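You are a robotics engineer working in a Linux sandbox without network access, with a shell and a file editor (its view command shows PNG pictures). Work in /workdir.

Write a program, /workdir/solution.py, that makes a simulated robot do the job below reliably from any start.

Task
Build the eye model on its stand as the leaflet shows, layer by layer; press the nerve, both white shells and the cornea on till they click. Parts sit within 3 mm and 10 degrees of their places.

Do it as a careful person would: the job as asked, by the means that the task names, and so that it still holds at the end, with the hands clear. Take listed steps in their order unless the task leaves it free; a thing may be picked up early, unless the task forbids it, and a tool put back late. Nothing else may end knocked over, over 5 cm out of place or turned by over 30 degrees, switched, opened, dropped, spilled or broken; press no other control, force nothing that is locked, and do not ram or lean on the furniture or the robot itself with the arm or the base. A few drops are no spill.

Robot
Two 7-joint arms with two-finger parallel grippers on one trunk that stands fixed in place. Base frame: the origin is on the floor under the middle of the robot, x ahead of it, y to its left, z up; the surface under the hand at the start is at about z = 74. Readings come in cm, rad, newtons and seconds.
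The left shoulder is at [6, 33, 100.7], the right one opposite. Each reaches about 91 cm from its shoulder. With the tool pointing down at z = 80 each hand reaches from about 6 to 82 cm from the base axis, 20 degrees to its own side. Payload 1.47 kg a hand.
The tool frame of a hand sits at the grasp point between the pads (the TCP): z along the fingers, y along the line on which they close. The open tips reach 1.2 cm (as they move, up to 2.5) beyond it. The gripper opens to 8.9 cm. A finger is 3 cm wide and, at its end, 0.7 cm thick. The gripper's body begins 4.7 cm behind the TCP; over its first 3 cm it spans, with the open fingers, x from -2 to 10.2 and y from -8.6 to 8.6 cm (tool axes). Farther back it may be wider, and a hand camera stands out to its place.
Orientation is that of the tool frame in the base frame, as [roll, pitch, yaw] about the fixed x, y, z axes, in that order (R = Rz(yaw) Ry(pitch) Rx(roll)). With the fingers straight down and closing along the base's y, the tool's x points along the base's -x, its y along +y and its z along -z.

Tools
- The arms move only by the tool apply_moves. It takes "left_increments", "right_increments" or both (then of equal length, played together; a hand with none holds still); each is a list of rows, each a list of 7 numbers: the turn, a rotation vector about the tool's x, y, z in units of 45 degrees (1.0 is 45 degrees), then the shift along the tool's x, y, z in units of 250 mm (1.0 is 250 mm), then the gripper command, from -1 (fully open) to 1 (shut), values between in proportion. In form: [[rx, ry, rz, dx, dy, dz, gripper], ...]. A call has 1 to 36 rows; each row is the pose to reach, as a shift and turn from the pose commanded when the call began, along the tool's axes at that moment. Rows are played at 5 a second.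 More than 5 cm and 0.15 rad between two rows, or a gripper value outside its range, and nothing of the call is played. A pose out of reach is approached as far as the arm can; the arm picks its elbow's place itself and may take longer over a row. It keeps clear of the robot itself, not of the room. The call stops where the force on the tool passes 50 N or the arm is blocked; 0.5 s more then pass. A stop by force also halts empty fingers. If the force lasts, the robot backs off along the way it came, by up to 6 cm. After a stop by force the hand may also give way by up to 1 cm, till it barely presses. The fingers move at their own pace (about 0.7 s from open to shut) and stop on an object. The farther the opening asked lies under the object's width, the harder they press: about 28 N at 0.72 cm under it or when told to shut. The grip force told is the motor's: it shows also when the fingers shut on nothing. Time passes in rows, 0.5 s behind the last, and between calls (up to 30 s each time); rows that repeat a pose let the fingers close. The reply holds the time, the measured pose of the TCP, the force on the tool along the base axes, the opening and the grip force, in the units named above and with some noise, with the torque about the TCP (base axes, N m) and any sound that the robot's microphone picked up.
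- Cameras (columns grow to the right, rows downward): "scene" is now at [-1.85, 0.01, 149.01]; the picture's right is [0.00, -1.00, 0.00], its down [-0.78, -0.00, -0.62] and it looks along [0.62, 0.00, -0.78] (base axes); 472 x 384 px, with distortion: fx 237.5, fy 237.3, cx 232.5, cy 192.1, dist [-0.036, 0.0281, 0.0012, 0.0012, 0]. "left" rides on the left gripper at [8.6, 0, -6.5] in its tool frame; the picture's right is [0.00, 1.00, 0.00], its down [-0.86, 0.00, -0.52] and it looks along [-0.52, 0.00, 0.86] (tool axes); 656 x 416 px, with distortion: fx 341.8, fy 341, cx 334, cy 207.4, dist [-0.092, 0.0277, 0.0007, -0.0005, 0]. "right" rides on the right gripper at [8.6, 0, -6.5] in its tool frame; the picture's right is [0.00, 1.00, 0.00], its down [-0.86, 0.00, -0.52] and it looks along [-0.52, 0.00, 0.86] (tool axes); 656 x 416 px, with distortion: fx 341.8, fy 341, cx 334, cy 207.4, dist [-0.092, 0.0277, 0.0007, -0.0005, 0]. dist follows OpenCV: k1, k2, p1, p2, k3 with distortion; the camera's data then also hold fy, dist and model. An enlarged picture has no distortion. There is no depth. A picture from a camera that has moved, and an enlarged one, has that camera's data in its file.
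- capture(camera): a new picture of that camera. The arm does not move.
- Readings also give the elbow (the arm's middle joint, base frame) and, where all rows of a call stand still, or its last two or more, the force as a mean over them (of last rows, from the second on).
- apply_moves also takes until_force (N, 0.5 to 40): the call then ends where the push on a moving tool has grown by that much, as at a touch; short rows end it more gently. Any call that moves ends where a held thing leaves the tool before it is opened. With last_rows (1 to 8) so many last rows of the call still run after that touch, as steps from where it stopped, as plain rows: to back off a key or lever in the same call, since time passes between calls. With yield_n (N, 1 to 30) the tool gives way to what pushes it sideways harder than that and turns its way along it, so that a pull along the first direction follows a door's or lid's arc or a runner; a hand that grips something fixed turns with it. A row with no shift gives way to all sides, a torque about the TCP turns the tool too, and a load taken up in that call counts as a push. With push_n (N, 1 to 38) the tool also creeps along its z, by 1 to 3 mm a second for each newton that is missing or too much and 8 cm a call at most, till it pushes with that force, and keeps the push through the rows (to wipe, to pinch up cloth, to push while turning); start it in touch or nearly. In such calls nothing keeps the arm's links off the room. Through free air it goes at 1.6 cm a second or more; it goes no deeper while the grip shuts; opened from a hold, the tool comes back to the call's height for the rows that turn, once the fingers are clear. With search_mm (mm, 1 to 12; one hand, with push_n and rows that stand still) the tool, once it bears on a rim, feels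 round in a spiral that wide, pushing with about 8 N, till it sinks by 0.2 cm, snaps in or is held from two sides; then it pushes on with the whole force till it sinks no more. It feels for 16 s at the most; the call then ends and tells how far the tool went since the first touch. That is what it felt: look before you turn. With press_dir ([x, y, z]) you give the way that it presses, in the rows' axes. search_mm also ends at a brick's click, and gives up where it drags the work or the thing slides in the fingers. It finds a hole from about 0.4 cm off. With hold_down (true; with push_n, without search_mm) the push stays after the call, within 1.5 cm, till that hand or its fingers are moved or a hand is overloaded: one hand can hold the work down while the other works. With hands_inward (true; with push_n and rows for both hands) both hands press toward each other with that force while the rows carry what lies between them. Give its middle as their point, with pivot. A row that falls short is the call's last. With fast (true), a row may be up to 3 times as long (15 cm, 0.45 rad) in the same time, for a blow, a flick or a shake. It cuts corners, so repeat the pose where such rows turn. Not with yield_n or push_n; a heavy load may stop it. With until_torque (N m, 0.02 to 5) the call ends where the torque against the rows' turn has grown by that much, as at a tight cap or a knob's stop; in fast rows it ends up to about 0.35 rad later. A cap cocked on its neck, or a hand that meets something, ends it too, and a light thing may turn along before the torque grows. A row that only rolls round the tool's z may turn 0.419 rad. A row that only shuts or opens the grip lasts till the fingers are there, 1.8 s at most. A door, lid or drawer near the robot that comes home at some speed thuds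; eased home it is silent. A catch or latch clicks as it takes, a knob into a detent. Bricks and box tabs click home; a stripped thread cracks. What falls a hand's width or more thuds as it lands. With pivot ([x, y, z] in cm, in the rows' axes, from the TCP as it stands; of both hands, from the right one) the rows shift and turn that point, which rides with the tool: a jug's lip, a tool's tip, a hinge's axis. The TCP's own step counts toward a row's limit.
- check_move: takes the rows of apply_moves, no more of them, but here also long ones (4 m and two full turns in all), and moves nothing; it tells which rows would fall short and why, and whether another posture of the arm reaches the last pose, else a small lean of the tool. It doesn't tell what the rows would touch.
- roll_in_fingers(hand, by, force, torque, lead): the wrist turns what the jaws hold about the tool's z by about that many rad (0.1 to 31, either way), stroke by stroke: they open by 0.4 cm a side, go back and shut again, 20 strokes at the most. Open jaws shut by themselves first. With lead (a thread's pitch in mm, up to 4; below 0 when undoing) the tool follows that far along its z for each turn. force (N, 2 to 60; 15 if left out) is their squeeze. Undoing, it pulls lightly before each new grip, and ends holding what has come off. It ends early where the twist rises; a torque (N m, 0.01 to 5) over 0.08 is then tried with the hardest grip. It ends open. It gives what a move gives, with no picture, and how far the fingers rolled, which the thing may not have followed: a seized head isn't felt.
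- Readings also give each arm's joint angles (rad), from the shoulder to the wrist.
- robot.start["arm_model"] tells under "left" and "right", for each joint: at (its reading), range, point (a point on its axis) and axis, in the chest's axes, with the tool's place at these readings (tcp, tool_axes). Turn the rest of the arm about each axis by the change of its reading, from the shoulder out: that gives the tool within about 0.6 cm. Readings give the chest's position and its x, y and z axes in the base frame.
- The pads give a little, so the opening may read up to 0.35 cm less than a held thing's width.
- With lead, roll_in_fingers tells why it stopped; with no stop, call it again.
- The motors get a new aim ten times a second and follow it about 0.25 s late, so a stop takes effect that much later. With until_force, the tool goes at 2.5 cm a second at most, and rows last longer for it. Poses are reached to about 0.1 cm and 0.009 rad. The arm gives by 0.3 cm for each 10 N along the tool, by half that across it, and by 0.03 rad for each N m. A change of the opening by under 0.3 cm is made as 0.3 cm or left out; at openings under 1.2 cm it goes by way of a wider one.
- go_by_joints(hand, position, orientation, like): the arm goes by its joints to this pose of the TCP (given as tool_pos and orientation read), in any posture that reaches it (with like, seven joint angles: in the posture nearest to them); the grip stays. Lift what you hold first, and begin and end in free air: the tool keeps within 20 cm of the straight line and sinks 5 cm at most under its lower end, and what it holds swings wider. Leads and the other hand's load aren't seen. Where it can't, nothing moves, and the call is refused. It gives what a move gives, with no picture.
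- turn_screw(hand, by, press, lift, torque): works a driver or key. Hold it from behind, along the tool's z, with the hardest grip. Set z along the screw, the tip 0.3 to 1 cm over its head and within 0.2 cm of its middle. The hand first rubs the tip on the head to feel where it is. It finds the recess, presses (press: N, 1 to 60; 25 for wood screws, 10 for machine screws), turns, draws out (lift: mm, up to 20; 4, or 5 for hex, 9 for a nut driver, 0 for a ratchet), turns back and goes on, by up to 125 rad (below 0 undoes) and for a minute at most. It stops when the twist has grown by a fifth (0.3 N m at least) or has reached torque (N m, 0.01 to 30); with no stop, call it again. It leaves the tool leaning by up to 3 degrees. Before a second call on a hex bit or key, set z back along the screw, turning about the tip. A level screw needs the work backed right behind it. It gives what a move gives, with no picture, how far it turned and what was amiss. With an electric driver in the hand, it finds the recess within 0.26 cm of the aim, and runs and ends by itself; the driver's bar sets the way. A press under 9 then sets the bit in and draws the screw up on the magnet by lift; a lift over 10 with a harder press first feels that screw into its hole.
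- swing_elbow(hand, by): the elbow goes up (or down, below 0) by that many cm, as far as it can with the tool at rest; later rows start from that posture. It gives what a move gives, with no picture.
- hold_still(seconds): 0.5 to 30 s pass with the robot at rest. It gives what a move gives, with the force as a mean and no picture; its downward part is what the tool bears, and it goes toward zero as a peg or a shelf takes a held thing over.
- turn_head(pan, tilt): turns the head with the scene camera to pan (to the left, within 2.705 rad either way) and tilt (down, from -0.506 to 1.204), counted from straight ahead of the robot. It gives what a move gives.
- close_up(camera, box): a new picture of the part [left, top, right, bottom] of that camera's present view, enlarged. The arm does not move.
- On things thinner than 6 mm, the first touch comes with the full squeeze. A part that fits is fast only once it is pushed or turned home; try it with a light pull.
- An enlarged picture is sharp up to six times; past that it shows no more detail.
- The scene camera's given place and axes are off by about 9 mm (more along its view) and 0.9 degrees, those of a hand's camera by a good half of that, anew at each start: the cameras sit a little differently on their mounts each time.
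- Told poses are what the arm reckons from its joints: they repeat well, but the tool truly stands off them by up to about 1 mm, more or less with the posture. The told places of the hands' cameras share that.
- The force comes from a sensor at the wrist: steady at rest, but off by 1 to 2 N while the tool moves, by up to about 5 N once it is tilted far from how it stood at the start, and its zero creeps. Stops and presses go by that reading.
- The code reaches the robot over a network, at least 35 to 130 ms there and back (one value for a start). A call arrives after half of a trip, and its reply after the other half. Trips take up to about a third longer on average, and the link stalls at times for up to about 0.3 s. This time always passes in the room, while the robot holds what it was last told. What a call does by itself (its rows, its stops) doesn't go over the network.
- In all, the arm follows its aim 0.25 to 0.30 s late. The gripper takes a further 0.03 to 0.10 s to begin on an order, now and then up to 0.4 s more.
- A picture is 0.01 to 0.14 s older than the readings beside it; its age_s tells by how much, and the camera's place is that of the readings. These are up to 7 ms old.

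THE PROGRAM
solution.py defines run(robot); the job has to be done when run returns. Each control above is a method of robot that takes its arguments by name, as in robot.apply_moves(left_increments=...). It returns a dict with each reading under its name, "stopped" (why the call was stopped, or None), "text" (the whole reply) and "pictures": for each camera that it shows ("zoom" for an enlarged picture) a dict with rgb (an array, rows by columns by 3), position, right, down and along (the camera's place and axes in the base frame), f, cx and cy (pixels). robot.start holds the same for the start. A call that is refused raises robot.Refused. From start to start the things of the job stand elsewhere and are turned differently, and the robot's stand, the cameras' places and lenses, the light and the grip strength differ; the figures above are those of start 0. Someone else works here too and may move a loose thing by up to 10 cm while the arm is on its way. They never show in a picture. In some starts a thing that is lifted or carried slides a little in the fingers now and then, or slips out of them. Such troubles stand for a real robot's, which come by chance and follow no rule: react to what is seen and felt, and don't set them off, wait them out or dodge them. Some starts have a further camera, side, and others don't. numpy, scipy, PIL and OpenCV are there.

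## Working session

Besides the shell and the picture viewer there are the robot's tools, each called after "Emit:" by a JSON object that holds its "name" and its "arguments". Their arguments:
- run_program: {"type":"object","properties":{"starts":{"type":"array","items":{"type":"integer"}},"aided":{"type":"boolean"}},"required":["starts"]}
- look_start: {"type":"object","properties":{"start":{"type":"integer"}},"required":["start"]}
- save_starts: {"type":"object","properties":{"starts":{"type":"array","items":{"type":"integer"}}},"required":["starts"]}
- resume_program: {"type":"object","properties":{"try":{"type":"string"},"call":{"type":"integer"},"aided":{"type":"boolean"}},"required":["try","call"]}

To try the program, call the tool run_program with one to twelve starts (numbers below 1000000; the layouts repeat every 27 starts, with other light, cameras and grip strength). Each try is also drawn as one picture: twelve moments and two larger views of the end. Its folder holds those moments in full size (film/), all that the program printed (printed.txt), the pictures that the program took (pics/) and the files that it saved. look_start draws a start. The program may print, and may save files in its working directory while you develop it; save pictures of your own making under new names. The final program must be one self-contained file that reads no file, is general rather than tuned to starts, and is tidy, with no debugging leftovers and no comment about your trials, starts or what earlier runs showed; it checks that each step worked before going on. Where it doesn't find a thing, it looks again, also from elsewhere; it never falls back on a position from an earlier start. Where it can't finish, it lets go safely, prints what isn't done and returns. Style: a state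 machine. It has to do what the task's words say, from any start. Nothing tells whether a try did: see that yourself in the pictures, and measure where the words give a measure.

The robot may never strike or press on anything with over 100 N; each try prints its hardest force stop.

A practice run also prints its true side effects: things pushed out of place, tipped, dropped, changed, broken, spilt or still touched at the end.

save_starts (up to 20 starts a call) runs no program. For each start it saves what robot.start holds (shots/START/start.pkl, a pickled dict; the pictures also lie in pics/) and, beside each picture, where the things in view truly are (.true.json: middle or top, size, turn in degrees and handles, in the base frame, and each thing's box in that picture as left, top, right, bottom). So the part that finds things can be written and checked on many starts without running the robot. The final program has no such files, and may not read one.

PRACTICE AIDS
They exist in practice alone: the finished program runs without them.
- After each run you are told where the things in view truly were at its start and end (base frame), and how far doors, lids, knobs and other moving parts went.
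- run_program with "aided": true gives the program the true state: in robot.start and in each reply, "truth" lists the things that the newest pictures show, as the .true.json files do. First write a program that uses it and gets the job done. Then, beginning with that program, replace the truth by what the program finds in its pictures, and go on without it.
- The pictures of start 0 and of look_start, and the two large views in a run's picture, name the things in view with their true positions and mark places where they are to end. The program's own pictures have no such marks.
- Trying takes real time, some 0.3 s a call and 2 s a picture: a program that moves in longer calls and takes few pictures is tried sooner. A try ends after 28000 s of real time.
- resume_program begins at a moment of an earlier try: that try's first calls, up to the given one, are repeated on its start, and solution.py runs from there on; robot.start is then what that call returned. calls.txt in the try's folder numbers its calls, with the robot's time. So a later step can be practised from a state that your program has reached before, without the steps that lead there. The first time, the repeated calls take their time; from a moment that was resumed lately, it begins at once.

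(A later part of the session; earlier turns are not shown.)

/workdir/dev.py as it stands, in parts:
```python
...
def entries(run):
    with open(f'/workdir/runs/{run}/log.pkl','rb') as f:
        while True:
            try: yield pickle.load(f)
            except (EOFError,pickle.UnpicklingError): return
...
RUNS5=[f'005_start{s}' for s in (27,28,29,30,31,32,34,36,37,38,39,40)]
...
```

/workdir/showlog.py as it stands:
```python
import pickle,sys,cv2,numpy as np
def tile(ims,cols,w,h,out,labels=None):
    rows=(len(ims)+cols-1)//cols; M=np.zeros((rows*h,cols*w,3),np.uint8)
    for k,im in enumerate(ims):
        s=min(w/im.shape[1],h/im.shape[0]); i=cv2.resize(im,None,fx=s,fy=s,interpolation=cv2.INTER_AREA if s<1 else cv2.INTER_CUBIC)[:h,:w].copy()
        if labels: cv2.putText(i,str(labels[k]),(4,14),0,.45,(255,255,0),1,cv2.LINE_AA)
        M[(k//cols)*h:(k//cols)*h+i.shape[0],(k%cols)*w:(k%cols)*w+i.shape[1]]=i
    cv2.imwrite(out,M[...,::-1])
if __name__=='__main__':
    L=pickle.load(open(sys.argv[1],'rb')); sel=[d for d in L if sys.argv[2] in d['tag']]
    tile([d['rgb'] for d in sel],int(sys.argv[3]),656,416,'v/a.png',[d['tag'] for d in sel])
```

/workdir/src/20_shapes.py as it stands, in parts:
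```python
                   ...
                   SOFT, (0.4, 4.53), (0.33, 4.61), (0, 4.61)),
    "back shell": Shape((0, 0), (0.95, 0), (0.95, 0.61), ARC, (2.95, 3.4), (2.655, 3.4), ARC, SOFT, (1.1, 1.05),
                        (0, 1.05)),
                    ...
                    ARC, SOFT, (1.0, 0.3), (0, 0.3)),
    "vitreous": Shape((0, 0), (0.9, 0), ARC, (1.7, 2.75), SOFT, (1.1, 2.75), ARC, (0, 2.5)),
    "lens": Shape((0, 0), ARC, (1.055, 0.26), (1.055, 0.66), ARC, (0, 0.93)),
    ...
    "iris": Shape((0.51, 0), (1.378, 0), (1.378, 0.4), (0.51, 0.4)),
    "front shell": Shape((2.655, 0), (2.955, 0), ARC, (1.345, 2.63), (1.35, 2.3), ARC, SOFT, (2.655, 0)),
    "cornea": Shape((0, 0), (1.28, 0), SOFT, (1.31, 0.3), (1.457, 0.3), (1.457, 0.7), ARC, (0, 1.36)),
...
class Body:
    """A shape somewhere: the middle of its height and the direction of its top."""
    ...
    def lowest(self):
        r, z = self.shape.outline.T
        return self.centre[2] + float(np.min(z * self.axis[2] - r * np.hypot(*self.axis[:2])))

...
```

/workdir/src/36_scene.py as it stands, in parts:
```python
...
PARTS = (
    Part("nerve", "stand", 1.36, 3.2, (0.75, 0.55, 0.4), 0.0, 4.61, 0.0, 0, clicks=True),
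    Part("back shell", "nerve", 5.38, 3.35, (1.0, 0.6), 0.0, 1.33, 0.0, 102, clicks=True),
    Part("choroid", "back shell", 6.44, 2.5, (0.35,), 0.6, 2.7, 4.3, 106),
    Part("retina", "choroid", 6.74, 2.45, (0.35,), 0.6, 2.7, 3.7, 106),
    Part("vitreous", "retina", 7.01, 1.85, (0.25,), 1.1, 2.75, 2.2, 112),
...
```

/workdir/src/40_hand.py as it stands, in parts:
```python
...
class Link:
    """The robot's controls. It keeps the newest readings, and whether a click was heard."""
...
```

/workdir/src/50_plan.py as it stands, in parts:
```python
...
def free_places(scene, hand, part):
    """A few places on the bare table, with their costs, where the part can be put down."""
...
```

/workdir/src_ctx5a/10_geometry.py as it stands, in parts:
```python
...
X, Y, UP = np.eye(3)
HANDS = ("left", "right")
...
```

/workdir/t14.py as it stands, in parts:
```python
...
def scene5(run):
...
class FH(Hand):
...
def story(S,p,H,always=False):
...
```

```bash
cd /workdir && cat > t19.py <<'EOF'
from t14 import *
rng=np.random.default_rng(int(sys.argv[1]))
for run in RUNS5[int(sys.argv[1])::4]:
    for name in ('front shell','ring','cornea','back shell','retina','vitreous'):
        S=scene5(run); t1=time.time(); H=[FH(Link(R),s) for s in HANDS]
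        k=[p.name for p in PARTS].index(name); p=PARTS[k]; S.done=k
        for q in PARTS[:k]: del S.loose[q.name]
        c=free_places(S,H[rng.integers(2)],p)[rng.integers(4)][1]
        b=Body(name,c,-UP); S.loose[name]=Body(name,c+UP*(74-b.lowest()),-UP)
        print(run[9:],*story(S,p,H,True),'%.0fs'%(time.time()-t1),flush=True)
EOF
(PYTHONPATH=. timeout 560 python t19.py 0 > /tmp/o0 2>&1 &) ; PYTHONPATH=. timeout 560 python t19.py 1 > /tmp/o1 2>&1; sleep 15; cat /tmp/o0 /tmp/o1 | cut -c1-260
```

```text
Traceback (most recent call last):
  File "/workdir/t19.py", line 1, in <module>
    from t14 import *
  File "/workdir/t14.py", line 1, in <module>
    from dev import *
  File "/workdir/dev.py", line 2, in <module>
    for _f in sorted(glob.glob('/workdir/src/*.py')): exec(compile(open(_f).read(),_f,'exec'))
                                                      ~~~~^^^^^^^^^^^^^^^^^^^^^^^^^^^^^^^^^^^^
  File "/workdir/src/10_geometry.py", line 6, in <module>
    import cv2
ModuleNotFoundError: No module named 'cv2'
Traceback (most recent call last):
  File "/workdir/t19.py", line 1, in <module>
    from t14 import *
  File "/workdir/t14.py", line 1, in <module>
    from dev import *
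  File "/workdir/dev.py", line 2, in <module>
    for _f in sorted(glob.glob('/workdir/src/*.py')): exec(compile(open(_f).read(),_f,'exec'))
                                                      ~~~~^^^^^^^^^^^^^^^^^^^^^^^^^^^^^^^^^^^^
  File "/workdir/src/10_geometry.py", line 6, in <module>
    import cv2
ModuleNotFoundError: No module named 'cv2'
```

```bash
cd /workdir && echo $PYTHONPATH; (timeout 560 python t19.py 0 > /tmp/o0 2>&1 &) ; timeout 560 python t19.py 1 > /tmp/o1 2>&1; sleep 15; cat /tmp/o0 /tmp/o1 | cut -c1-260
```

```text
27 fron: r t180 c53 +40@-90 put c38 -80@75 t60 d1.4 (42 -34); r t0 c0 -0@0 place c0 -0@0 6s
27 ring: l t180 c76 +35@45 put c38 -75@45 t70 d0.9 (45 7); l t0 c0 -0@0 place c0 -0@0 7s
27 corn: l t180 c57 +30@45 put c45 -80@45 t70 d2.4 (45 7); l t0 c0 -0@0 place c0 -0@0 7s
27 back: l t180 c103 +0@15 put c45 -80@75 t100 d0.0 (44 32); l t0 c0 -0@0 place c0 -0@0 5s
27 reti: l t180 c48 +0@45 put c43 -75@75 t105 d0.0 (44 31); l t0 c3 -0@0 place c3 -0@0 4s
27 vitr: l t180 c46 +10@75 put c35 -65@75 t105 d0.0 (44 29); l t0 c8 -0@0 place c7 -0@0 9s
31 fron: r t180 c53 +40@-75 put c32 -80@105 t60 d1.4 (44 -28); r t0 c0 -0@0 place c0 -0@0 7s
31 ring: r t180 c76 +35@-60 put c32 -75@90 t70 d0.9 (45 -24); r t0 c0 -0@0 place c0 -0@0 7s
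31 corn: r t180 c57 +30@-60 put c40 -80@90 t70 d2.4 (46 -23); r t0 c0 -0@0 place c0 -0@0 7s
31 back: l t180 c103 +0@30 put c36 -80@60 t100 d0.0 (48 20); l t0 c0 -0@0 place c0 -0@0 5s
31 reti: r t180 c48 +0@-30 put c33 -75@90 t105 d0.0 (44 -26); r t0 c3 -0@0 place c3 -0@0 7s
31 vitr: l t180 c45 +10@0 put c27 -60@-150 t110 d-0.0 (46 4); l t0 c8 -0@0 place c7 -0@0 14s
37 fron: r t180 c56 +40@90 put c48 -80@90 t60 d1.4 (74 -19); r t0 c0 -0@0 place c0 -0@0 4s
37 ring: r t180 c77 +35@-165 put c54 +10@-30 t155 d0.0 (56 -29); r t180 c77 +35@-165 put c54 +10@-30 t155 d0.0 (56 -29); r t180 c77 +35@-165 put c54 +10@-30 t155 d0.0 (56 -29); r t180 c77 +35@-165 put c54 +10@-30 t155 d0.0 (56 -29); 18s
37 corn: r t180 c57 +30@-30 put c46 -80@150 t70 d2.4 (47 -29); r t0 c0 -0@0 place c0 -0@0 7s
37 back: r t180 c103 +0@-45 put c36 -80@150 t100 d0.0 (47 -32); r t0 c0 -0@0 place c0 -0@0 4s
37 reti: r t180 c48 +0@-45 put c35 -75@150 t105 d0.0 (48 -33); r t0 c3 -0@0 place c3 -0@0 6s
37 vitr: r t180 c46 +10@-75 put c29 -60@135 t110 d-0.0 (56 -29); r t0 c8 -0@0 place c7 -0@0 9s
28 fron: l t180 c53 +40@75 put c35 -80@75 t60 d1.4 (48 31); l t0 c0 -0@0 place c0 -0@0 6s
28 ring: r t180 c76 +35@-75 put c31 -75@105 t70 d0.9 (47 -30); r t0 c0 -0@0 place c0 -0@0 7s
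28 corn: l t180 c57 +30@45 put c40 -80@45 t70 d2.4 (46 3); l t0 c1 -0@0 place c1 -0@0 8s
28 back: r t180 c103 +0@-30 put c32 -80@90 t100 d0.0 (45 -26); r t0 c0 -0@0 place c0 -0@0 6s
28 reti: r t180 c48 +0@-15 put c33 -75@-45 t105 d0.0 (48 -5); r t0 c3 -0@0 place c3 -0@0 8s
28 vitr: l t180 c45 +10@15 put c27 -60@-150 t110 d0.0 (47 4); l t0 c8 -0@0 place c8 -0@0 13s
32 fron: r t180 c55 +40@135 put c29 -80@90 t60 d1.4 (56 -28); r t0 c0 -0@0 place c0 -0@0 5s
32 ring: l t180 c79 +35@-105 put c55 -75@15 t70 d0.9 (43 -24); r t0 c0 -0@0 place c0 -0@0 5s
32 corn: r t180 c58 +30@180 put c37 -80@90 t70 d2.4 (56 -26); r t0 c0 -0@0 place c0 -0@0 6s
32 back: l t180 c103 +0@15 put c54 -0@0 t180 d0.1 (62 7); l t180 c103 +0@15 put c54 -0@0 t180 d0.1 (62 7); l t180 c103 +0@15 put c54 -0@0 t180 d0.1 (62 7); l t180 c103 +0@15 put c54 -0@0 t180 d0.1 (62 7); 19s
32 reti: l t180 c48 +0@45 put c35 -75@-120 t105 d0.0 (61 6); l t0 c4 -0@0 place c3 -0@0 7s
32 vitr: r t180 c45 +10@-45 put c27 -70@90 t100 d0.0 (56 -34); r t0 c7 -0@0 place c7 -0@0 8s
38 fron: r t180 c54 +40@-165 put c34 -80@75 t60 d1.4 (46 -33); r t0 c0 -0@0 place c0 -0@0 6s
38 ring: l t180 c80 +5@60 put c55 +5@15 t180 d-0.0 (45 8); l t180 c76 +35@45 put c33 -75@45 t70 d0.9 (45 8); l t0 c0 -0@0 place c0 -0@0 11s
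38 corn: r t180 c57 +30@-45 put c42 -80@-45 t70 d2.4 (46 -2); r t0 c0 -0@0 place c0 -0@0 7s
38 back: r t180 c104 +0@0 put c39 -80@75 t100 d0.0 (46 -33); r t0 c0 -0@0 place c0 -0@0 6s
38 reti: r t180 c48 +0@-45 put c34 -75@150 t105 d0.0 (47 -32); r t0 c3 -0@0 place c3 -0@0 5s
38 vitr: r t180 c45 +10@0 put c33 -65@120 t105 d0.0 (46 -2); r t0 c8 -0@0 place c7 -0@0 14s
```

Emit:
{"name": "run_program", "arguments": {"starts": [28,29,35,36,37,38,39,40], "aided": true}}

```text
start 28: the program ran to its end; ended at 531 s after 479 calls; force stops 0; side effects: none; picture: runs/012_start28/film.png
truly, at the start (base frame, cm): model stand middle [64.7, -2.7, 75.2], turned -2.0 degrees; choroid cup middle [69.6, 8.6, 76.2], turned -36.0 degrees; retina cup middle [69.2, -17.7, 76.2], turned -95.0 degrees; vitreous body middle [63.2, -17.1, 76.2], turned -95.0 degrees; model lens middle [57.5, -16.6, 76.0], turned -95.0 degrees; ciliary ring middle [54.0, 10.2, 75.3], turned -163.0 degrees; iris disc middle [62.0, 11.5, 75.8], turned -85.0 degrees; optic nerve middle [44.5, 19.5, 74.8], turned 20.0 degrees; back sclera shell middle [64.9, 22.1, 76.5], turned -70.0 degrees; front sclera shell middle [63.6, -26.8, 76.1], turned -175.0 degrees; cornea middle [54.9, -29.3, 75.5], turned 145.0 degrees; right model board middle [63.3, -21.7, 74.8], turned -95.0 degrees; orange t-shirt middle [60.2, 43.7, 76.8], its own corners (two of the hem, then the upper outer ends) [[53.9, 45.5, 74.2], [56.7, 36.8, 74.2], [59.8, 34.1, 74.1], [55.8, 51.9, 74.1]], the middle of its top edge [70.1, 41.6, 74.2], 20% lying open
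truly, at the end (base frame, cm): model stand middle [64.7, -2.7, 75.2], turned -2.0 degrees; choroid cup middle [64.7, -2.7, 81.8], turned -56.0 degrees; retina cup middle [64.7, -2.7, 82.1], turned -85.0 degrees; vitreous body middle [64.7, -2.7, 82.4], turned -86.0 degrees; model lens middle [64.7, -2.6, 84.0], turned -85.0 degrees; ciliary ring middle [64.7, -2.6, 84.2], turned -168.0 degrees; iris disc middle [64.7, -2.5, 84.7], turned -103.0 degrees; back sclera shell middle [64.7, -2.7, 81.1], turned -90.0 degrees; front sclera shell middle [64.7, -2.7, 84.1], turned -135.0 degrees; cornea middle [64.7, -2.7, 85.8], turned 170.0 degrees; orange t-shirt middle [60.2, 43.7, 76.8], its own corners (two of the hem, then the upper outer ends) [[53.9, 45.5, 74.2], [56.7, 36.8, 74.2], [59.8, 34.1, 74.1], [55.8, 51.9, 74.1]], the middle of its top edge [70.1, 41.6, 74.2], 20% lying open; right model board middle [63.3, -21.7, 74.8], turned -95.0 degrees; left model board middle [62.6, 16.1, 74.9], turned -85.0 degrees
The eye model is built.

start 29: the program ran to its end; ended at 591 s after 568 calls; force stops 0; side effects: none; picture: runs/012_start29/film.png
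truly, at the start (base frame, cm): model stand middle [48.7, 11.5, 75.2], turned 87.0 degrees; choroid cup middle [65.8, 23.6, 76.2], turned 81.0 degrees; retina cup middle [67.2, -1.2, 75.7], turned -164.0 degrees; vitreous body middle [56.2, -2.2, 76.2], turned -90.0 degrees; model lens middle [50.5, -2.2, 76.0], turned -90.0 degrees; ciliary ring middle [49.5, 33.4, 75.3], turned 125.0 degrees; iris disc middle [57.6, 25.8, 75.8], turned -81.0 degrees; optic nerve middle [55.6, 29.5, 75.6], turned 169.0 degrees; back sclera shell middle [59.8, 37.5, 76.5], turned 171.0 degrees; front sclera shell middle [60.2, -15.5, 76.1], turned 92.0 degrees; cornea middle [53.5, -8.4, 75.5], turned 40.0 degrees; right model board middle [56.7, -6.7, 74.8], turned -90.0 degrees; left model board middle [57.9, 30.4, 74.9], turned -81.0 degrees
truly, at the end (base frame, cm): model stand middle [48.7, 11.5, 75.2], turned 87.0 degrees; model lens middle [48.6, 11.5, 84.0], turned -76.0 degrees; ciliary ring middle [48.6, 11.5, 84.2], turned 115.0 degrees; iris disc middle [48.6, 11.5, 84.7], turned -89.0 degrees; back sclera shell middle [48.7, 11.5, 81.1], turned 146.0 degrees; front sclera shell middle [48.7, 11.5, 84.1], turned -176.0 degrees; cornea middle [48.7, 11.5, 85.8], turned 73.0 degrees; left model board middle [57.9, 30.4, 74.9], turned -81.0 degrees; orange t-shirt middle [55.2, 58.7, 76.8], its own corners (two of the hem, then the upper outer ends) [[48.9, 60.5, 74.2], [51.7, 51.8, 74.2], [54.8, 49.1, 74.1], [50.8, 66.9, 74.1]], the middle of its top edge [65.1, 56.6, 74.2], 20% lying open; right model board middle [56.7, -6.7, 74.8], turned -90.0 degrees
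The eye model is built.

start 35: the program ran to its end; ended at 508 s after 498 calls; force stops 0; side effects: none; picture: runs/012_start35/film.png
truly, at the start (base frame, cm): model stand middle [58.2, -7.4, 75.2], turned -30.0 degrees; choroid cup middle [66.1, 10.2, 76.2], turned -82.0 degrees; retina cup middle [66.6, -24.9, 76.2], turned -93.0 degrees; vitreous body middle [60.7, -24.6, 76.2], turned -93.0 degrees; model lens middle [55.0, -24.3, 76.0], turned -93.0 degrees; ciliary ring middle [52.1, 17.5, 75.3], turned 6.0 degrees; iris disc middle [60.2, 9.4, 75.8], turned -82.0 degrees; optic nerve middle [59.5, 13.6, 75.6], turned 2.0 degrees; back sclera shell middle [68.3, 18.6, 76.5], turned -55.0 degrees; front sclera shell middle [69.7, -34.9, 76.1], turned -155.0 degrees; cornea middle [57.3, -35.2, 75.5], turned 12.0 degrees; left model board middle [60.6, 14.0, 74.9], turned -82.0 degrees; right model board middle [60.9, -29.1, 74.8], turned -93.0 degrees; orange t-shirt middle [60.2, 38.7, 76.8], its own corners (two of the hem, then the upper outer ends) [[53.9, 40.5, 74.2], [56.8, 31.8, 74.2], [59.8, 29.1, 74.1], [55.8, 46.9, 74.1]], the middle of its top edge [70.2, 36.6, 74.2], 20% lying open
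truly, at the end (base frame, cm): model stand middle [58.2, -7.4, 75.2], turned -30.0 degrees; choroid cup middle [58.2, -7.4, 81.8], turned -102.0 degrees; retina cup middle [58.2, -7.4, 82.1], turned -69.0 degrees; vitreous body middle [58.2, -7.4, 82.4], turned -84.0 degrees; model lens middle [58.2, -7.4, 84.0], turned -83.0 degrees; ciliary ring middle [58.2, -7.3, 84.2], turned 0.0 degrees; iris disc middle [58.1, -7.4, 84.7], turned 142.0 degrees; optic nerve middle [58.2, -7.4, 77.7], turned 156.0 degrees; back sclera shell middle [58.2, -7.4, 81.1], turned -71.0 degrees; front sclera shell middle [58.2, -7.4, 84.1], turned -130.0 degrees; cornea middle [58.2, -7.4, 85.8], turned 38.0 degrees; orange t-shirt middle [60.2, 38.7, 76.8], its own corners (two of the hem, then the upper outer ends) [[53.9, 40.5, 74.2], [56.8, 31.8, 74.2], [59.8, 29.1, 74.1], [55.8, 46.9, 74.1]], the middle of its top edge [70.2, 36.6, 74.2], 20% lying open; right model board middle [60.9, -29.1, 74.8], turned -93.0 degrees; left model board middle [60.6, 14.0, 74.9], turned -82.0 degrees
The eye model is built.

start 36: the program ran to its end; ended at 704 s after 624 calls; force stops 0; side effects: none; picture: runs/012_start36/film.png
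truly, at the start (base frame, cm): model stand middle [63.0, 6.8, 75.2], turned -110.0 degrees; choroid cup middle [70.5, 19.4, 76.2], turned -30.0 degrees; retina cup middle [72.2, -9.4, 75.7], turned -64.0 degrees; vitreous body middle [60.9, -9.4, 76.3], turned -116.0 degrees; model lens middle [55.5, -6.8, 76.0], turned -94.0 degrees; ciliary ring middle [55.8, 31.1, 75.3], turned -180.0 degrees; iris disc middle [62.0, 21.9, 75.8], turned -90.0 degrees; optic nerve middle [61.4, 27.2, 75.6], turned -86.0 degrees; back sclera shell middle [70.2, 34.8, 76.5], turned 37.0 degrees; front sclera shell middle [65.6, -16.3, 76.1], turned -94.0 degrees; cornea middle [53.1, -18.6, 75.5], turned 146.0 degrees; right model board middle [61.4, -11.8, 74.8], turned -94.0 degrees; left model board middle [63.0, 26.4, 74.9], turned -90.0 degrees
truly, at the end (base frame, cm): model stand middle [63.0, 6.8, 75.2], turned -110.0 degrees; choroid cup middle [62.9, 6.8, 81.8], turned -38.0 degrees; retina cup middle [63.0, 6.8, 82.1], turned -83.0 degrees; vitreous body middle [62.9, 6.8, 82.4], turned -24.0 degrees; model lens middle [63.0, 6.9, 84.0], turned -99.0 degrees; ciliary ring middle [63.0, 6.9, 84.2], turned 37.0 degrees; iris disc middle [63.1, 7.0, 84.7], turned 175.0 degrees; optic nerve middle [63.0, 6.8, 77.7], turned -149.0 degrees; back sclera shell middle [63.0, 6.8, 81.1], turned 11.0 degrees; front sclera shell middle [63.0, 6.8, 84.1], turned -59.0 degrees; cornea middle [63.0, 6.8, 85.8], turned 165.0 degrees; left model board middle [63.0, 26.4, 74.9], turned -90.0 degrees; orange t-shirt middle [60.2, 53.7, 76.8], its own corners (two of the hem, then the upper outer ends) [[53.9, 55.5, 74.2], [56.7, 46.8, 74.2], [59.8, 44.1, 74.1], [55.8, 61.9, 74.1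]], the middle of its top edge [70.1, 51.6, 74.2], 20% lying open; right model board middle [61.4, -11.8, 74.8], turned -94.0 degrees
The eye model is built.

start 37: the program ran to its end; ended at 509 s after 510 calls; force stops 0; side effects: none; picture: runs/012_start37/film.png
truly, at the start (base frame, cm): model stand middle [51.8, 8.1, 75.2], turned -110.0 degrees; choroid cup middle [64.9, 19.5, 76.2], turned -174.0 degrees; retina cup middle [48.0, -20.3, 76.2], turned -105.0 degrees; vitreous body middle [66.1, -9.0, 76.2], turned -8.0 degrees; model lens middle [51.5, -7.8, 76.0], turned -100.0 degrees; ciliary ring middle [48.7, 34.6, 75.3], turned -167.0 degrees; iris disc middle [55.0, 22.9, 75.8], turned -88.0 degrees; optic nerve middle [54.6, 28.0, 75.6], turned -72.0 degrees; back sclera shell middle [66.7, 30.0, 75.8], turned 68.0 degrees; front sclera shell middle [56.5, -16.3, 76.1], turned 22.0 degrees; cornea middle [49.1, -11.7, 75.5], turned 3.0 degrees; right model board middle [56.8, -13.3, 74.8], turned -100.0 degrees; left model board middle [55.8, 27.5, 74.9], turned -88.0 degrees; orange t-shirt middle [55.2, 53.7, 76.8], its own corners (two of the hem, then the upper outer ends) [[48.9, 55.5, 74.2], [51.7, 46.8, 74.2], [54.8, 44.1, 74.1], [50.8, 61.9, 74.1]], the middle of its top edge [65.1, 51.6, 74.2], 20% lying open
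truly, at the end (base frame, cm): model stand middle [51.8, 8.1, 75.2], turned -110.0 degrees; choroid cup middle [51.8, 8.1, 81.8], turned 174.0 degrees; retina cup middle [51.8, 8.1, 82.1], turned -75.0 degrees; vitreous body middle [51.8, 8.1, 82.4], turned 19.0 degrees; model lens middle [51.8, 8.0, 84.0], turned -86.0 degrees; ciliary ring middle [51.8, 8.0, 84.2], turned 107.0 degrees; iris disc middle [51.8, 8.0, 84.7], turned -97.0 degrees; optic nerve middle [51.8, 8.1, 77.7], turned -117.0 degrees; back sclera shell middle [51.8, 8.1, 81.1], turned 81.0 degrees; front sclera shell middle [51.8, 8.1, 84.1], turned 53.0 degrees; cornea middle [51.8, 8.1, 85.8], turned 18.0 degrees; left model board middle [55.8, 27.5, 74.9], turned -88.0 degrees; orange t-shirt middle [55.2, 53.7, 76.8], its own corners (two of the hem, then the upper outer ends) [[48.9, 55.5, 74.2], [51.7, 46.8, 74.2], [54.8, 44.1, 74.1], [50.8, 61.9, 74.1]], the middle of its top edge [65.1, 51.6, 74.2], 20% lying open; right model board middle [56.8, -13.3, 74.8], turned -100.0 degrees
The eye model is built.

start 38: the program ran to its end; ended at 619 s after 643 calls; force stops 0; side effects: none; picture: runs/012_start38/film.png
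truly, at the start (base frame, cm): model stand middle [56.2, 2.2, 75.2], turned -89.0 degrees; choroid cup middle [62.8, 13.0, 76.2], turned 26.0 degrees; retina cup middle [56.7, -18.9, 76.2], turned -87.0 degrees; vitreous body middle [55.3, -11.7, 76.2], turned -87.0 degrees; model lens middle [49.6, -12.0, 76.0], turned -87.0 degrees; ciliary ring middle [49.2, 27.0, 75.3], turned -176.0 degrees; iris disc middle [55.7, 17.2, 75.8], turned -95.0 degrees; optic nerve middle [63.4, 26.4, 75.6], turned 140.0 degrees; back sclera shell middle [56.6, 25.2, 76.5], turned 44.0 degrees; front sclera shell middle [65.3, -23.1, 75.9], turned -19.0 degrees; cornea middle [46.3, -22.8, 75.2], turned -126.0 degrees; right model board middle [56.1, -16.1, 74.8], turned -87.0 degrees; left model board middle [57.1, 21.6, 74.9], turned -95.0 degrees; orange t-shirt middle [55.2, 48.7, 76.8], its own corners (two of the hem, then the upper outer ends) [[48.9, 50.5, 74.2], [51.7, 41.8, 74.2], [54.8, 39.1, 74.1], [50.8, 56.9, 74.1]], the middle of its top edge [65.1, 46.6, 74.2], 20% lying open
truly, at the end (base frame, cm): model stand middle [56.2, 2.2, 75.2], turned -89.0 degrees; choroid cup middle [56.2, 2.2, 81.8], turned 23.0 degrees; retina cup middle [56.1, 2.2, 82.1], turned -68.0 degrees; vitreous body middle [56.1, 2.2, 82.4], turned -86.0 degrees; model lens middle [56.1, 2.3, 84.0], turned -80.0 degrees; ciliary ring middle [56.1, 2.3, 84.2], turned 180.0 degrees; iris disc middle [56.2, 2.3, 84.7], turned -114.0 degrees; optic nerve middle [56.2, 2.2, 77.7], turned -158.0 degrees; back sclera shell middle [56.2, 2.2, 81.1], turned 23.0 degrees; front sclera shell middle [56.2, 2.2, 84.1], turned 7.0 degrees; cornea middle [56.2, 2.2, 85.8], turned 20.0 degrees; orange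 t-shirt middle [55.2, 48.7, 76.8], its own corners (two of the hem, then the upper outer ends) [[48.9, 50.5, 74.2], [51.7, 41.8, 74.2], [54.8, 39.1, 74.1], [50.8, 56.9, 74.1]], the middle of its top edge [65.1, 46.6, 74.2], 20% lying open; left model board middle [57.1, 21.6, 74.9], turned -95.0 degrees; right model board middle [56.1, -16.2, 74.8], turned -87.0 degrees
The eye model is built.

start 39: the program ran to its end; ended at 551 s after 513 calls; force stops 0; side effects: none; picture: runs/012_start39/film.png
truly, at the start (base frame, cm): model stand middle [48.3, 13.3, 75.2], turned -8.0 degrees; choroid cup middle [59.6, 27.1, 76.2], turned -89.0 degrees; retina cup middle [63.9, 1.1, 76.2], turned -112.0 degrees; vitreous body middle [55.1, -2.8, 76.2], turned -87.0 degrees; model lens middle [49.4, -3.2, 76.0], turned -87.0 degrees; ciliary ring middle [47.0, 40.3, 75.2], turned -93.0 degrees; iris disc middle [53.6, 27.0, 75.8], turned -89.0 degrees; optic nerve middle [51.3, 30.8, 75.6], turned -160.0 degrees; back sclera shell middle [62.4, 37.4, 76.5], turned 65.0 degrees; front sclera shell middle [64.7, -8.4, 76.1], turned 118.0 degrees; cornea middle [50.2, -10.9, 75.7], turned -51.0 degrees; right model board middle [55.9, -7.3, 74.8], turned -87.0 degrees; left model board middle [54.6, 31.6, 74.9], turned -89.0 degrees; orange t-shirt middle [55.2, 58.7, 76.8], its own corners (two of the hem, then the upper outer ends) [[48.9, 60.5, 74.2], [51.7, 51.8, 74.2], [54.8, 49.1, 74.1], [50.8, 66.9, 74.1]], the middle of its top edge [65.1, 56.6, 74.2], 20% lying open; eye model leaflet middle [80.9, 20.1, 87.3], turned -82.0 degrees
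truly, at the end (base frame, cm): model stand middle [48.3, 13.3, 75.2], turned -8.0 degrees; choroid cup middle [48.4, 13.3, 81.8], turned -114.0 degrees; retina cup middle [48.4, 13.3, 82.1], turned -106.0 degrees; vitreous body middle [48.4, 13.3, 82.4], turned -76.0 degrees; model lens middle [48.4, 13.4, 84.0], turned -75.0 degrees; ciliary ring middle [48.5, 13.4, 84.2], turned 180.0 degrees; iris disc middle [48.5, 13.4, 84.7], turned -99.0 degrees; optic nerve middle [48.3, 13.3, 77.7], turned -112.0 degrees; back sclera shell middle [48.3, 13.3, 81.1], turned 39.0 degrees; front sclera shell middle [48.3, 13.3, 84.1], turned 163.0 degrees; cornea middle [48.3, 13.3, 85.8], turned -37.0 degrees; left model board middle [54.6, 31.6, 74.9], turned -89.0 degrees; orange t-shirt middle [55.2, 58.7, 76.8], its own corners (two of the hem, then the upper outer ends) [[48.9, 60.5, 74.2], [51.7, 51.8, 74.2], [54.8, 49.1, 74.1], [50.8, 66.9, 74.1]], the middle of its top edge [65.1, 56.6, 74.2], 20% lying open; right model board middle [55.9, -7.3, 74.8], turned -87.0 degrees; eye model leaflet middle [80.9, 20.1, 87.3], turned -82.0 degrees
The eye model is built.

start 40: the program ran to its end; ended at 568 s after 552 calls; force stops 0; side effects: none; picture: runs/012_start40/film.png
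truly, at the start (base frame, cm): model stand middle [62.1, 2.9, 75.2], turned -75.0 degrees; choroid cup middle [76.9, 16.2, 76.2], turned 6.0 degrees; retina cup middle [75.5, -12.1, 76.2], turned -33.0 degrees; vitreous body middle [66.8, -13.0, 76.2], turned -74.0 degrees; model lens middle [61.3, -14.6, 76.0], turned -74.0 degrees; ciliary ring middle [66.9, 28.3, 75.3], turned 54.0 degrees; iris disc middle [67.2, 16.6, 75.8], turned -87.0 degrees; optic nerve middle [60.0, 29.9, 75.4], turned 104.0 degrees; back sclera shell middle [59.0, 17.8, 76.5], turned -154.0 degrees; front sclera shell middle [73.3, -24.4, 76.1], turned 104.0 degrees; cornea middle [69.4, -19.4, 75.5], turned -168.0 degrees; left model board middle [68.0, 21.2, 74.9], turned -87.0 degrees; orange t-shirt middle [65.2, 48.7, 76.8], its own corners (two of the hem, then the upper outer ends) [[58.9, 50.5, 74.2], [61.7, 41.8, 74.2], [64.8, 39.1, 74.1], [60.8, 57.0, 74.1]], the middle of its top edge [75.1, 46.6, 74.2], 20% lying open; right model board middle [68.5, -17.2, 74.8], turned -74.0 degrees
truly, at the end (base frame, cm): model stand middle [62.1, 2.9, 75.2], turned -75.0 degrees; model lens middle [62.1, 2.9, 84.0], turned -54.0 degrees; ciliary ring middle [62.2, 2.9, 84.2], turned 29.0 degrees; iris disc middle [62.2, 2.9, 84.7], turned -96.0 degrees; optic nerve middle [62.1, 2.9, 77.7], turned -141.0 degrees; back sclera shell middle [62.1, 2.9, 81.1], turned -164.0 degrees; front sclera shell middle [62.1, 2.9, 84.1], turned 139.0 degrees; cornea middle [62.1, 2.9, 85.8], turned -153.0 degrees; orange t-shirt middle [65.2, 48.7, 76.8], its own corners (two of the hem, then the upper outer ends) [[58.9, 50.5, 74.2], [61.7, 41.8, 74.2], [64.8, 39.1, 74.1], [60.8, 57.0, 74.1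]], the middle of its top edge [75.1, 46.6, 74.2], 20% lying open; left model board middle [68.0, 21.2, 74.9], turned -87.0 degrees; right model board middle [68.5, -17.2, 74.8], turned -74.0 degrees
The eye model is built.
```

```bash
cd /workdir; for s in 28 29 35 36 37 38 39 40; do echo "== $s"; grep ' > ' runs/012_start$s/dev.txt | awk '{printf "%s ",substr($4,1,3)}' | sed 's/cho ins pic car ali low ver acc/./g; s/cho ins pic car ali low pre ver acc/P/g'; echo; grep -E 'SLIP|STUCK|no reach|replan|felt|Trace|pull' runs/012_start$s/dev.txt | cut -c1-150; done
```

```text
== 28
beg sur P P . . . . . . P P cho 
== 29
beg sur cho ins pic car rel cho ins pic car rel P P . cho ins pic car rel . . . . . P cho ins pic ins sur P cho 
== 35
beg sur cho ins pic car rel P P . . . . . . P P cho 
== 36
beg sur cho ins pic car ali car rel P P . cho ins pic car rel . . . cho ins pic car ali low ver pre ver acc cho ins pic ins pic car ali low ver pre ver acc cho ins pic ins sur P P cho 
76 #59 replan 0.64
== 37
beg sur P P . . . . . . P cho ins pic ins sur P cho 
== 38
beg sur cho ins pic car rel P P . . . . . . P cho ins reg sur cho ins reg sur cho ins reg sur cho ins pic car rel P cho 
448 #449 no reach [45.27 -22.76 84.32] 1 [0.27 -0.40 -0.21 2.33 -0.09 1.21 -2.60]
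448 #450 no reach [45.27 -22.76 84.32] 2 [0.27 -0.40 -0.21 2.33 -0.09 1.21 -2.60]
448 #451 no reach [45.24 -23.01 84.32] 1 [0.27 -0.40 -0.21 2.33 -0.09 1.21 -2.60]
448 #452 no reach [45.24 -23.01 84.32] 2 [0.27 -0.40 -0.21 2.33 -0.09 1.21 -2.60]
448 #453 no reach [45.37 -22.53 84.32] 1 [0.27 -0.40 -0.21 2.33 -0.09 1.21 -2.60]
448 #454 no reach [45.37 -22.53 84.32] 2 [0.27 -0.40 -0.21 2.33 -0.09 1.21 -2.60]
448 #455 no reach [45.27 -23.26 84.32] 1 [0.27 -0.40 -0.21 2.33 -0.09 1.21 -2.60]
448 #456 no reach [45.27 -23.26 84.32] 2 [0.27 -0.40 -0.21 2.33 -0.09 1.21 -2.60]
448 #457 no reach [45.27 -22.76 84.32] 1 [0.27 -0.40 -0.21 2.33 -0.09 1.21 -2.60]
448 #458 no reach [45.27 -22.76 84.32] 2 [0.27 -0.40 -0.21 2.33 -0.09 1.21 -2.60]
448 #459 no reach [45.24 -23.01 84.32] 1 [0.27 -0.40 -0.21 2.33 -0.09 1.21 -2.60]
448 #460 no reach [45.24 -23.01 84.32] 2 [0.27 -0.40 -0.21 2.33 -0.09 1.21 -2.60]
448 #461 no reach [45.37 -22.53 84.32] 1 [0.27 -0.40 -0.21 2.33 -0.09 1.21 -2.60]
448 #462 no reach [45.37 -22.53 84.32] 2 [0.27 -0.40 -0.21 2.33 -0.09 1.21 -2.60]
448 #463 no reach [45.27 -23.26 84.32] 1 [0.27 -0.40 -0.21 2.33 -0.09 1.21 -2.60]
448 #464 no reach [45.27 -23.26 84.32] 2 [0.27 -0.40 -0.21 2.33 -0.09 1.21 -2.60]
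448 #464 STUCK Stuck() None
463 #485 no reach [45.27 -22.75 84.36] 1 [0.14 -0.39 -0.10 2.32 -0.04 1.21 -2.65]
463 #486 no reach [45.27 -22.75 84.36] 2 [0.14 -0.39 -0.10 2.32 -0.04 1.21 -2.65]
463 #487 no reach [45.24 -23.00 84.36] 1 [0.14 -0.39 -0.10 2.32 -0.04 1.21 -2.65]
463 #488 no reach [45.24 -23.00 84.36] 2 [0.14 -0.39 -0.10 2.32 -0.04 1.21 -2.65]
463 #489 no reach [45.37 -22.52 84.36] 1 [0.14 -0.39 -0.10 2.32 -0.04 1.21 -2.65]
463 #490 no reach [45.37 -22.52 84.36] 2 [0.14 -0.39 -0.10 2.32 -0.04 1.21 -2.65]
463 #491 no reach [45.27 -23.24 84.36] 1 [0.14 -0.39 -0.10 2.32 -0.04 1.21 -2.65]
463 #492 no reach [45.27 -23.24 84.36] 2 [0.14 -0.39 -0.10 2.32 -0.04 1.21 -2.65]
463 #493 no reach [45.27 -22.75 84.36] 1 [0.14 -0.39 -0.10 2.32 -0.04 1.21 -2.65]
463 #494 no reach [45.27 -22.75 84.36] 2 [0.14 -0.39 -0.10 2.32 -0.04 1.21 -2.65]
463 #495 no reach [45.24 -23.00 84.36] 1 [0.14 -0.39 -0.10 2.32 -0.04 1.21 -2.65]
463 #496 no reach [45.24 -23.00 84.36] 2 [0.14 -0.39 -0.10 2.32 -0.04 1.21 -2.65]
463 #497 no reach [45.37 -22.52 84.36] 1 [0.14 -0.39 -0.10 2.32 -0.04 1.21 -2.65]
463 #498 no reach [45.37 -22.52 84.36] 2 [0.14 -0.39 -0.10 2.32 -0.04 1.21 -2.65]
463 #499 no reach [45.27 -23.24 84.36] 1 [0.14 -0.39 -0.10 2.32 -0.04 1.21 -2.65]
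463 #500 no reach [45.27 -23.24 84.36] 2 [0.14 -0.39 -0.10 2.32 -0.04 1.21 -2.65]
463 #500 STUCK Stuck() None
490 #521 no reach [45.27 -22.77 84.34] 1 [0.25 -0.40 -0.19 2.33 -0.08 1.21 -2.61]
490 #522 no reach [45.27 -22.77 84.34] 2 [0.25 -0.40 -0.19 2.33 -0.08 1.21 -2.61]
490 #523 no reach [45.24 -23.01 84.34] 1 [0.25 -0.40 -0.19 2.33 -0.08 1.21 -2.61]
490 #524 no reach [45.24 -23.01 84.34] 2 [0.25 -0.40 -0.19 2.33 -0.08 1.21 -2.61]
490 #525 no reach [45.36 -22.54 84.34] 1 [0.25 -0.40 -0.19 2.33 -0.08 1.21 -2.61]
490 #526 no reach [45.36 -22.54 84.34] 2 [0.25 -0.40 -0.19 2.33 -0.08 1.21 -2.61]
490 #527 no reach [45.27 -23.26 84.34] 1 [0.25 -0.40 -0.19 2.33 -0.08 1.21 -2.61]
490 #528 no reach [45.27 -23.26 84.34] 2 [0.25 -0.40 -0.19 2.33 -0.08 1.21 -2.61]
490 #529 no reach [45.27 -22.77 84.34] 1 [0.25 -0.40 -0.19 2.33 -0.08 1.21 -2.61]
490 #530 no reach [45.27 -22.77 84.34] 2 [0.25 -0.40 -0.19 2.33 -0.08 1.21 -2.61]
490 #531 no reach [45.24 -23.01 84.34] 1 [0.25 -0.40 -0.19 2.33 -0.08 1.21 -2.61]
490 #532 no reach [45.24 -23.01 84.34] 2 [0.25 -0.40 -0.19 2.33 -0.08 1.21 -2.61]
490 #533 no reach [45.36 -22.54 84.34] 1 [0.25 -0.40 -0.19 2.33 -0.08 1.21 -2.61]
490 #534 no reach [45.36 -22.54 84.34] 2 [0.25 -0.40 -0.19 2.33 -0.08 1.21 -2.61]
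490 #535 no reach [45.27 -23.26 84.34] 1 [0.25 -0.40 -0.19 2.33 -0.08 1.21 -2.61]
490 #536 no reach [45.27 -23.26 84.34] 2 [0.25 -0.40 -0.19 2.33 -0.08 1.21 -2.61]
490 #536 STUCK Stuck() None
== 39
beg sur cho ins pic car rel P P . . . . cho ins pic car ali low ver pre ver acc . P P cho 
== 40
beg sur cho ins pic car rel P P . . . . . cho ins pic car ali low ver pre ver acc P cho ins pic ins sur P cho 
```

```bash
cd /workdir && awk '/> choose/{c++} c>=1 && c<=3' runs/012_start35/dev.txt | cut -c1-170 | head -90
```

```text
36 #34 > choose right
50 #36 > inspect left
56 #42 inspect nerve [1.00 -0.02 0.00] 0.86 0.73 at [59.7 13.6 75.6] t90 err [0.18 -0.03 0.04] tilt 90
56 #42 > pick left
60 #45 grasp 26.74 [0.22 0.00 1.95] [-1.00 -0.00 -0.00] [0.00 -0.00 -1.00] 18.95 3.00 [0.49 0.53 -0.16 1.79 0.11 0.83 -2.88]
60 #46 still [0.05 -0.03 -0.02] 0.85
66 #49 shut [0.00 -0.04 -0.03] 1.52 17.80 [0.40 -0.10 0.40]
67 #50 > carry left
67 #51 held [0.24 0.02 1.90] [-1.00 0.00 0.01] along -0.15 0.84 1.52
67 #51 > relay left
72 #55 put down 15.40 [45.80 2.70 74.86] [0.97 0.26 -0.01] drop 0.13 [0.05 -0.04 0.14] [0.00 0.00 -1.00] [0.76 0.42 -0.12 2.12 0.09 0.60 -2.30]
75 #57 > choose left
75 #57 > inspect left
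80 #63 inspect nerve [0.97 0.26 0.00] 0.83 0.70 at [45.8 2.7 74.8] t90 err [0.21 -0.01 0.02] tilt 90
80 #63 > pick left
84 #66 grasp 13.84 [-0.59 0.00 2.48] [-0.57 -0.00 -0.82] [-0.79 -0.21 -0.57] 36.88 3.00 [0.34 1.00 0.05 1.15 0.48 1.80 -2.59]
84 #67 still [-0.05 0.02 -0.04] 0.88
89 #70 shut [-0.01 -0.04 -0.03] 1.52 17.00 [-0.10 0.00 -0.20]
90 #71 > carry left
90 #72 held [-0.61 0.02 2.55] [-0.57 -0.01 -0.82] along 0.09 0.83 1.52
94 #75 place 4.16 0.00 [0.54 0.19 -0.82] 71.35 [0.02 0.00 3.46] [1.27 0.71 -0.55 1.71 -0.39 0.60 -1.62]
94 #75 > align left
94 #76 held [-0.59 0.01 2.55] [-0.57 -0.01 -0.82] along -0.00 0.80 1.52
94 #77 track [0.19 -0.09 0.21] 0.82
94 #78 guide stand [-0.01 -0.01 0.00] [-0.00 -0.01 -0.00] 0.81
96 #80 held [-0.59 0.02 2.55] [-0.56 -0.01 -0.83] along -0.06 0.80 1.52
96 #81 > lower left
100 #83 lowered [0.01 -0.01 0.12] [-0.60 0.60 1.90] False
101 #84  bear [-0.40 1.20 6.10] [56.48 -8.25 79.69] 5.10 False None
102 #85  bear [-0.40 1.10 9.70] [56.47 -8.25 79.67] 7.81 False None
103 #86  bear [-0.40 0.40 10.80] [56.48 -8.24 79.67] 7.81 False None
104 #87  bear [0.40 0.60 11.90] [56.47 -8.24 79.66] 7.81 False None
106 #88  bear [1.90 -1.00 1.60] [56.46 -8.20 79.70] 7.88 False None
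106 #88 seated [-0.01 0.01 0.12] 0.13 False
108 #90 > press left
110 #93 track [0.06 0.05 -0.00] 0.88
114 #95 touch [0.06 -0.02 0.10] [0.00 0.00 -1.00]
115 #96  bear [0.60 -0.30 4.20] [58.36 -7.48 82.62] 5.10 False None
116 #97  bear [0.20 0.00 9.80] [58.38 -7.49 82.61] 8.50 False None
117 #98  bear [-0.70 1.10 17.20] [58.42 -7.48 82.51] 8.35 True None
118 #99  bear [0.20 0.10 2.90] [58.37 -7.43 82.53] 8.50 True None
120 #100  bear [0.40 -0.10 0.30] [58.35 -7.40 82.59] 3.91 True None
120 #100 pressed [0.02 0.09 0.06] True
121 #101 > verify left
124 #109 track [0.00 -0.02 -0.01] 0.85
124 #109 verify nerve [0.03 0.03 0.01] 0.38 0.81 at [58.4 -7.5 77.8] t0 err [0.18 -0.08 0.09] tilt 0
124 #109 > accept left
124 #109 > choose left
124 #109 > inspect left
132 #115 inspect back shell [-0.01 -0.00 1.00] 0.90 0.90 at [68.5 18.7 76.7] t0 err [0.16 0.06 0.16] tilt 0
132 #115 > pick left
136 #118 grasp 0.14 [0.00 0.00 2.75] [-0.00 -0.00 -1.00] [0.01 0.00 -1.00] 43.07 7.30 [0.42 0.74 -0.27 1.41 0.20 1.02 -2.50]
136 #119 still [-0.02 -0.00 -0.03] 0.90
141 #122 shut [-0.01 -0.00 0.07] 5.83 27.30 [-0.10 0.20 0.20]
142 #123 > carry left
142 #124 held [0.00 -0.00 2.80] [-0.00 0.01 -1.00] along -0.04 0.89 5.83
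146 #127 place 0.11 0.00 [0.00 0.01 -1.00] 47.91 [0.04 -0.05 3.57] [0.73 0.76 -0.12 1.20 0.08 1.18 -2.35]
146 #127 > align left
146 #128 held [0.01 -0.01 2.78] [-0.00 0.01 -1.00] along -0.02 0.85 5.79
146 #129 track [-0.01 -0.01 0.03] 0.82
146 #130 guide nerve [0.04 0.02 0.00] [0.11 0.04 -0.14] 0.83
149 #132 held [0.01 -0.01 2.78] [-0.00 0.01 -1.00] along -0.00 0.88 5.79
150 #133 > lower left
153 #135 lowered [-0.01 -0.03 0.17] [-0.40 1.10 2.30] False
154 #136  bear [-0.10 0.80 6.00] [58.37 -7.56 84.17] 5.10 False None
155 #137  bear [-1.80 1.30 9.70] [58.38 -7.57 84.16] 8.00 False None
156 #138  bear [-0.70 0.20 11.50] [58.36 -7.54 84.16] 8.50 False None
157 #139  bear [0.00 0.10 1.50] [58.38 -7.55 84.18] 8.50 False None
157 #139 seated [0.00 -0.03 0.18] 0.18 False
160 #141 > press left
161 #144 track [0.02 0.02 -0.02] 0.84
165 #146 touch [0.07 0.04 0.08] [0.00 0.00 -1.00]
166 #147  bear [0.40 -0.30 3.10] [58.40 -7.44 83.30] 5.10 False None
168 #148  bear [-0.90 1.00 9.50] [58.40 -7.45 83.27] 7.33 False None
169 #149  bear [-1.50 1.40 15.50] [58.39 -7.45 83.25] 8.50 False None
170 #150  bear [-2.10 2.10 22.30] [58.38 -7.44 83.23] 8.50 False None
171 #151  bear [-2.50 2.20 28.10] [58.37 -7.43 83.22] 8.50 False None
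172 #152  bear [-0.90 1.40 28.70] [58.32 -7.40 83.10] 8.50 True None
174 #153  bear [2.20 -2.10 4.30] [58.30 -7.42 83.16] 8.50 True None
175 #154  bear [1.40 -0.80 2.50] [58.31 -7.43 83.18] 8.50 True None
176 #155  bear [0.80 -1.80 1.80] [58.31 -7.42 83.18] 8.50 True None
176 #155 pressed [-0.05 0.08 -0.08] True
177 #156 > verify left
181 #164 track [0.01 -0.02 0.00] 0.81
181 #164 verify back shell [-0.00 0.02 0.06] 0.46 0.87 at [58.4 -7.5 81.3] t0 err [0.16 -0.10 0.17] tilt 0
181 #164 > accept left
```

```bash
cd /workdir && for s in 29 36 37 40; do echo == $s; grep -n -B12 -A6 -E '> survey' runs/012_start$s/dev.txt | grep -v -E 'bear|track|> ' | tail -n +14 | cut -d- -f2- | grep -E 'inspect|grasp|still|shut|found|model' | cut -c1-150; done; python - <<'EOF'
from dev import *
for e in entries('012_start38'):
    if e.get('n') in (449,450): print(e['reply']['text'][:900]); print(np.array(list(e['kw'].values())[0]))
EOF
```

```text
== 29
532 #516 found cornea 0.77 at [56.9 -12.4 76.0] t4 err [-0.08 0.02 0.52] tilt 0
542 #522 inspect cornea [0.08 -0.04 1.00] 0.83 0.82 at [57.0 -12.4 75.6] t5 err [0.04 0.01 0.06] tilt 0
== 36
576 #513 found front shell 0.83 at [61.2 -12.7 76.0] t0 err [0.04 -0.10 -0.13] tilt 0
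576 #513 found cornea 0.81 at [53.0 -18.6 76.0] t4 err [-0.07 -0.01 0.47] tilt 0
== 37
440 #454 model [51.94 8.10 79.76] 0.81
440 #454 found cornea 0.65 at [53.6 -14.3 76.0] t4 err [0.11 0.08 0.52] tilt 0
== 40
506 #496 found cornea 0.71 at [75.1 -16.7 75.7] t3 err [0.06 -0.17 0.17] tilt 0
516 #502 inspect cornea [0.00 -0.01 1.00] 0.82 0.82 at [75.0 -16.8 75.6] t1 err [0.02 -0.26 0.11] tilt 0
left hand would fall short: row 2 (row 2: the arm would meet the other arm; short by 3.0 cm and 0.035 rad; no clear posture reaches the last pose from here; it does with the tool turned by [-0.244, 0.07, 0.0] rad about the base axes)
[[ 0.    0.    0.44  0.4  -1.02  0.31 -1.  ]
 [ 0.    0.    0.89  0.8  -2.04  0.63 -1.  ]]
left hand would fall short: row 2, 3 (row 2: the arm would meet the other arm; short by 3.0 cm and 0.035 rad; no clear posture reaches the last pose from here; it does with the tool turned by [-0.244, 0.07, 0.0] rad about the base axes)
[[ 0.    0.    0.44  0.4  -1.02  0.31 -1.  ]
 [ 0.    0.    0.89  0.8  -2.04  0.63 -1.  ]
 [ 0.    0.    0.89  0.8  -2.04  0.63 -1.  ]]
```

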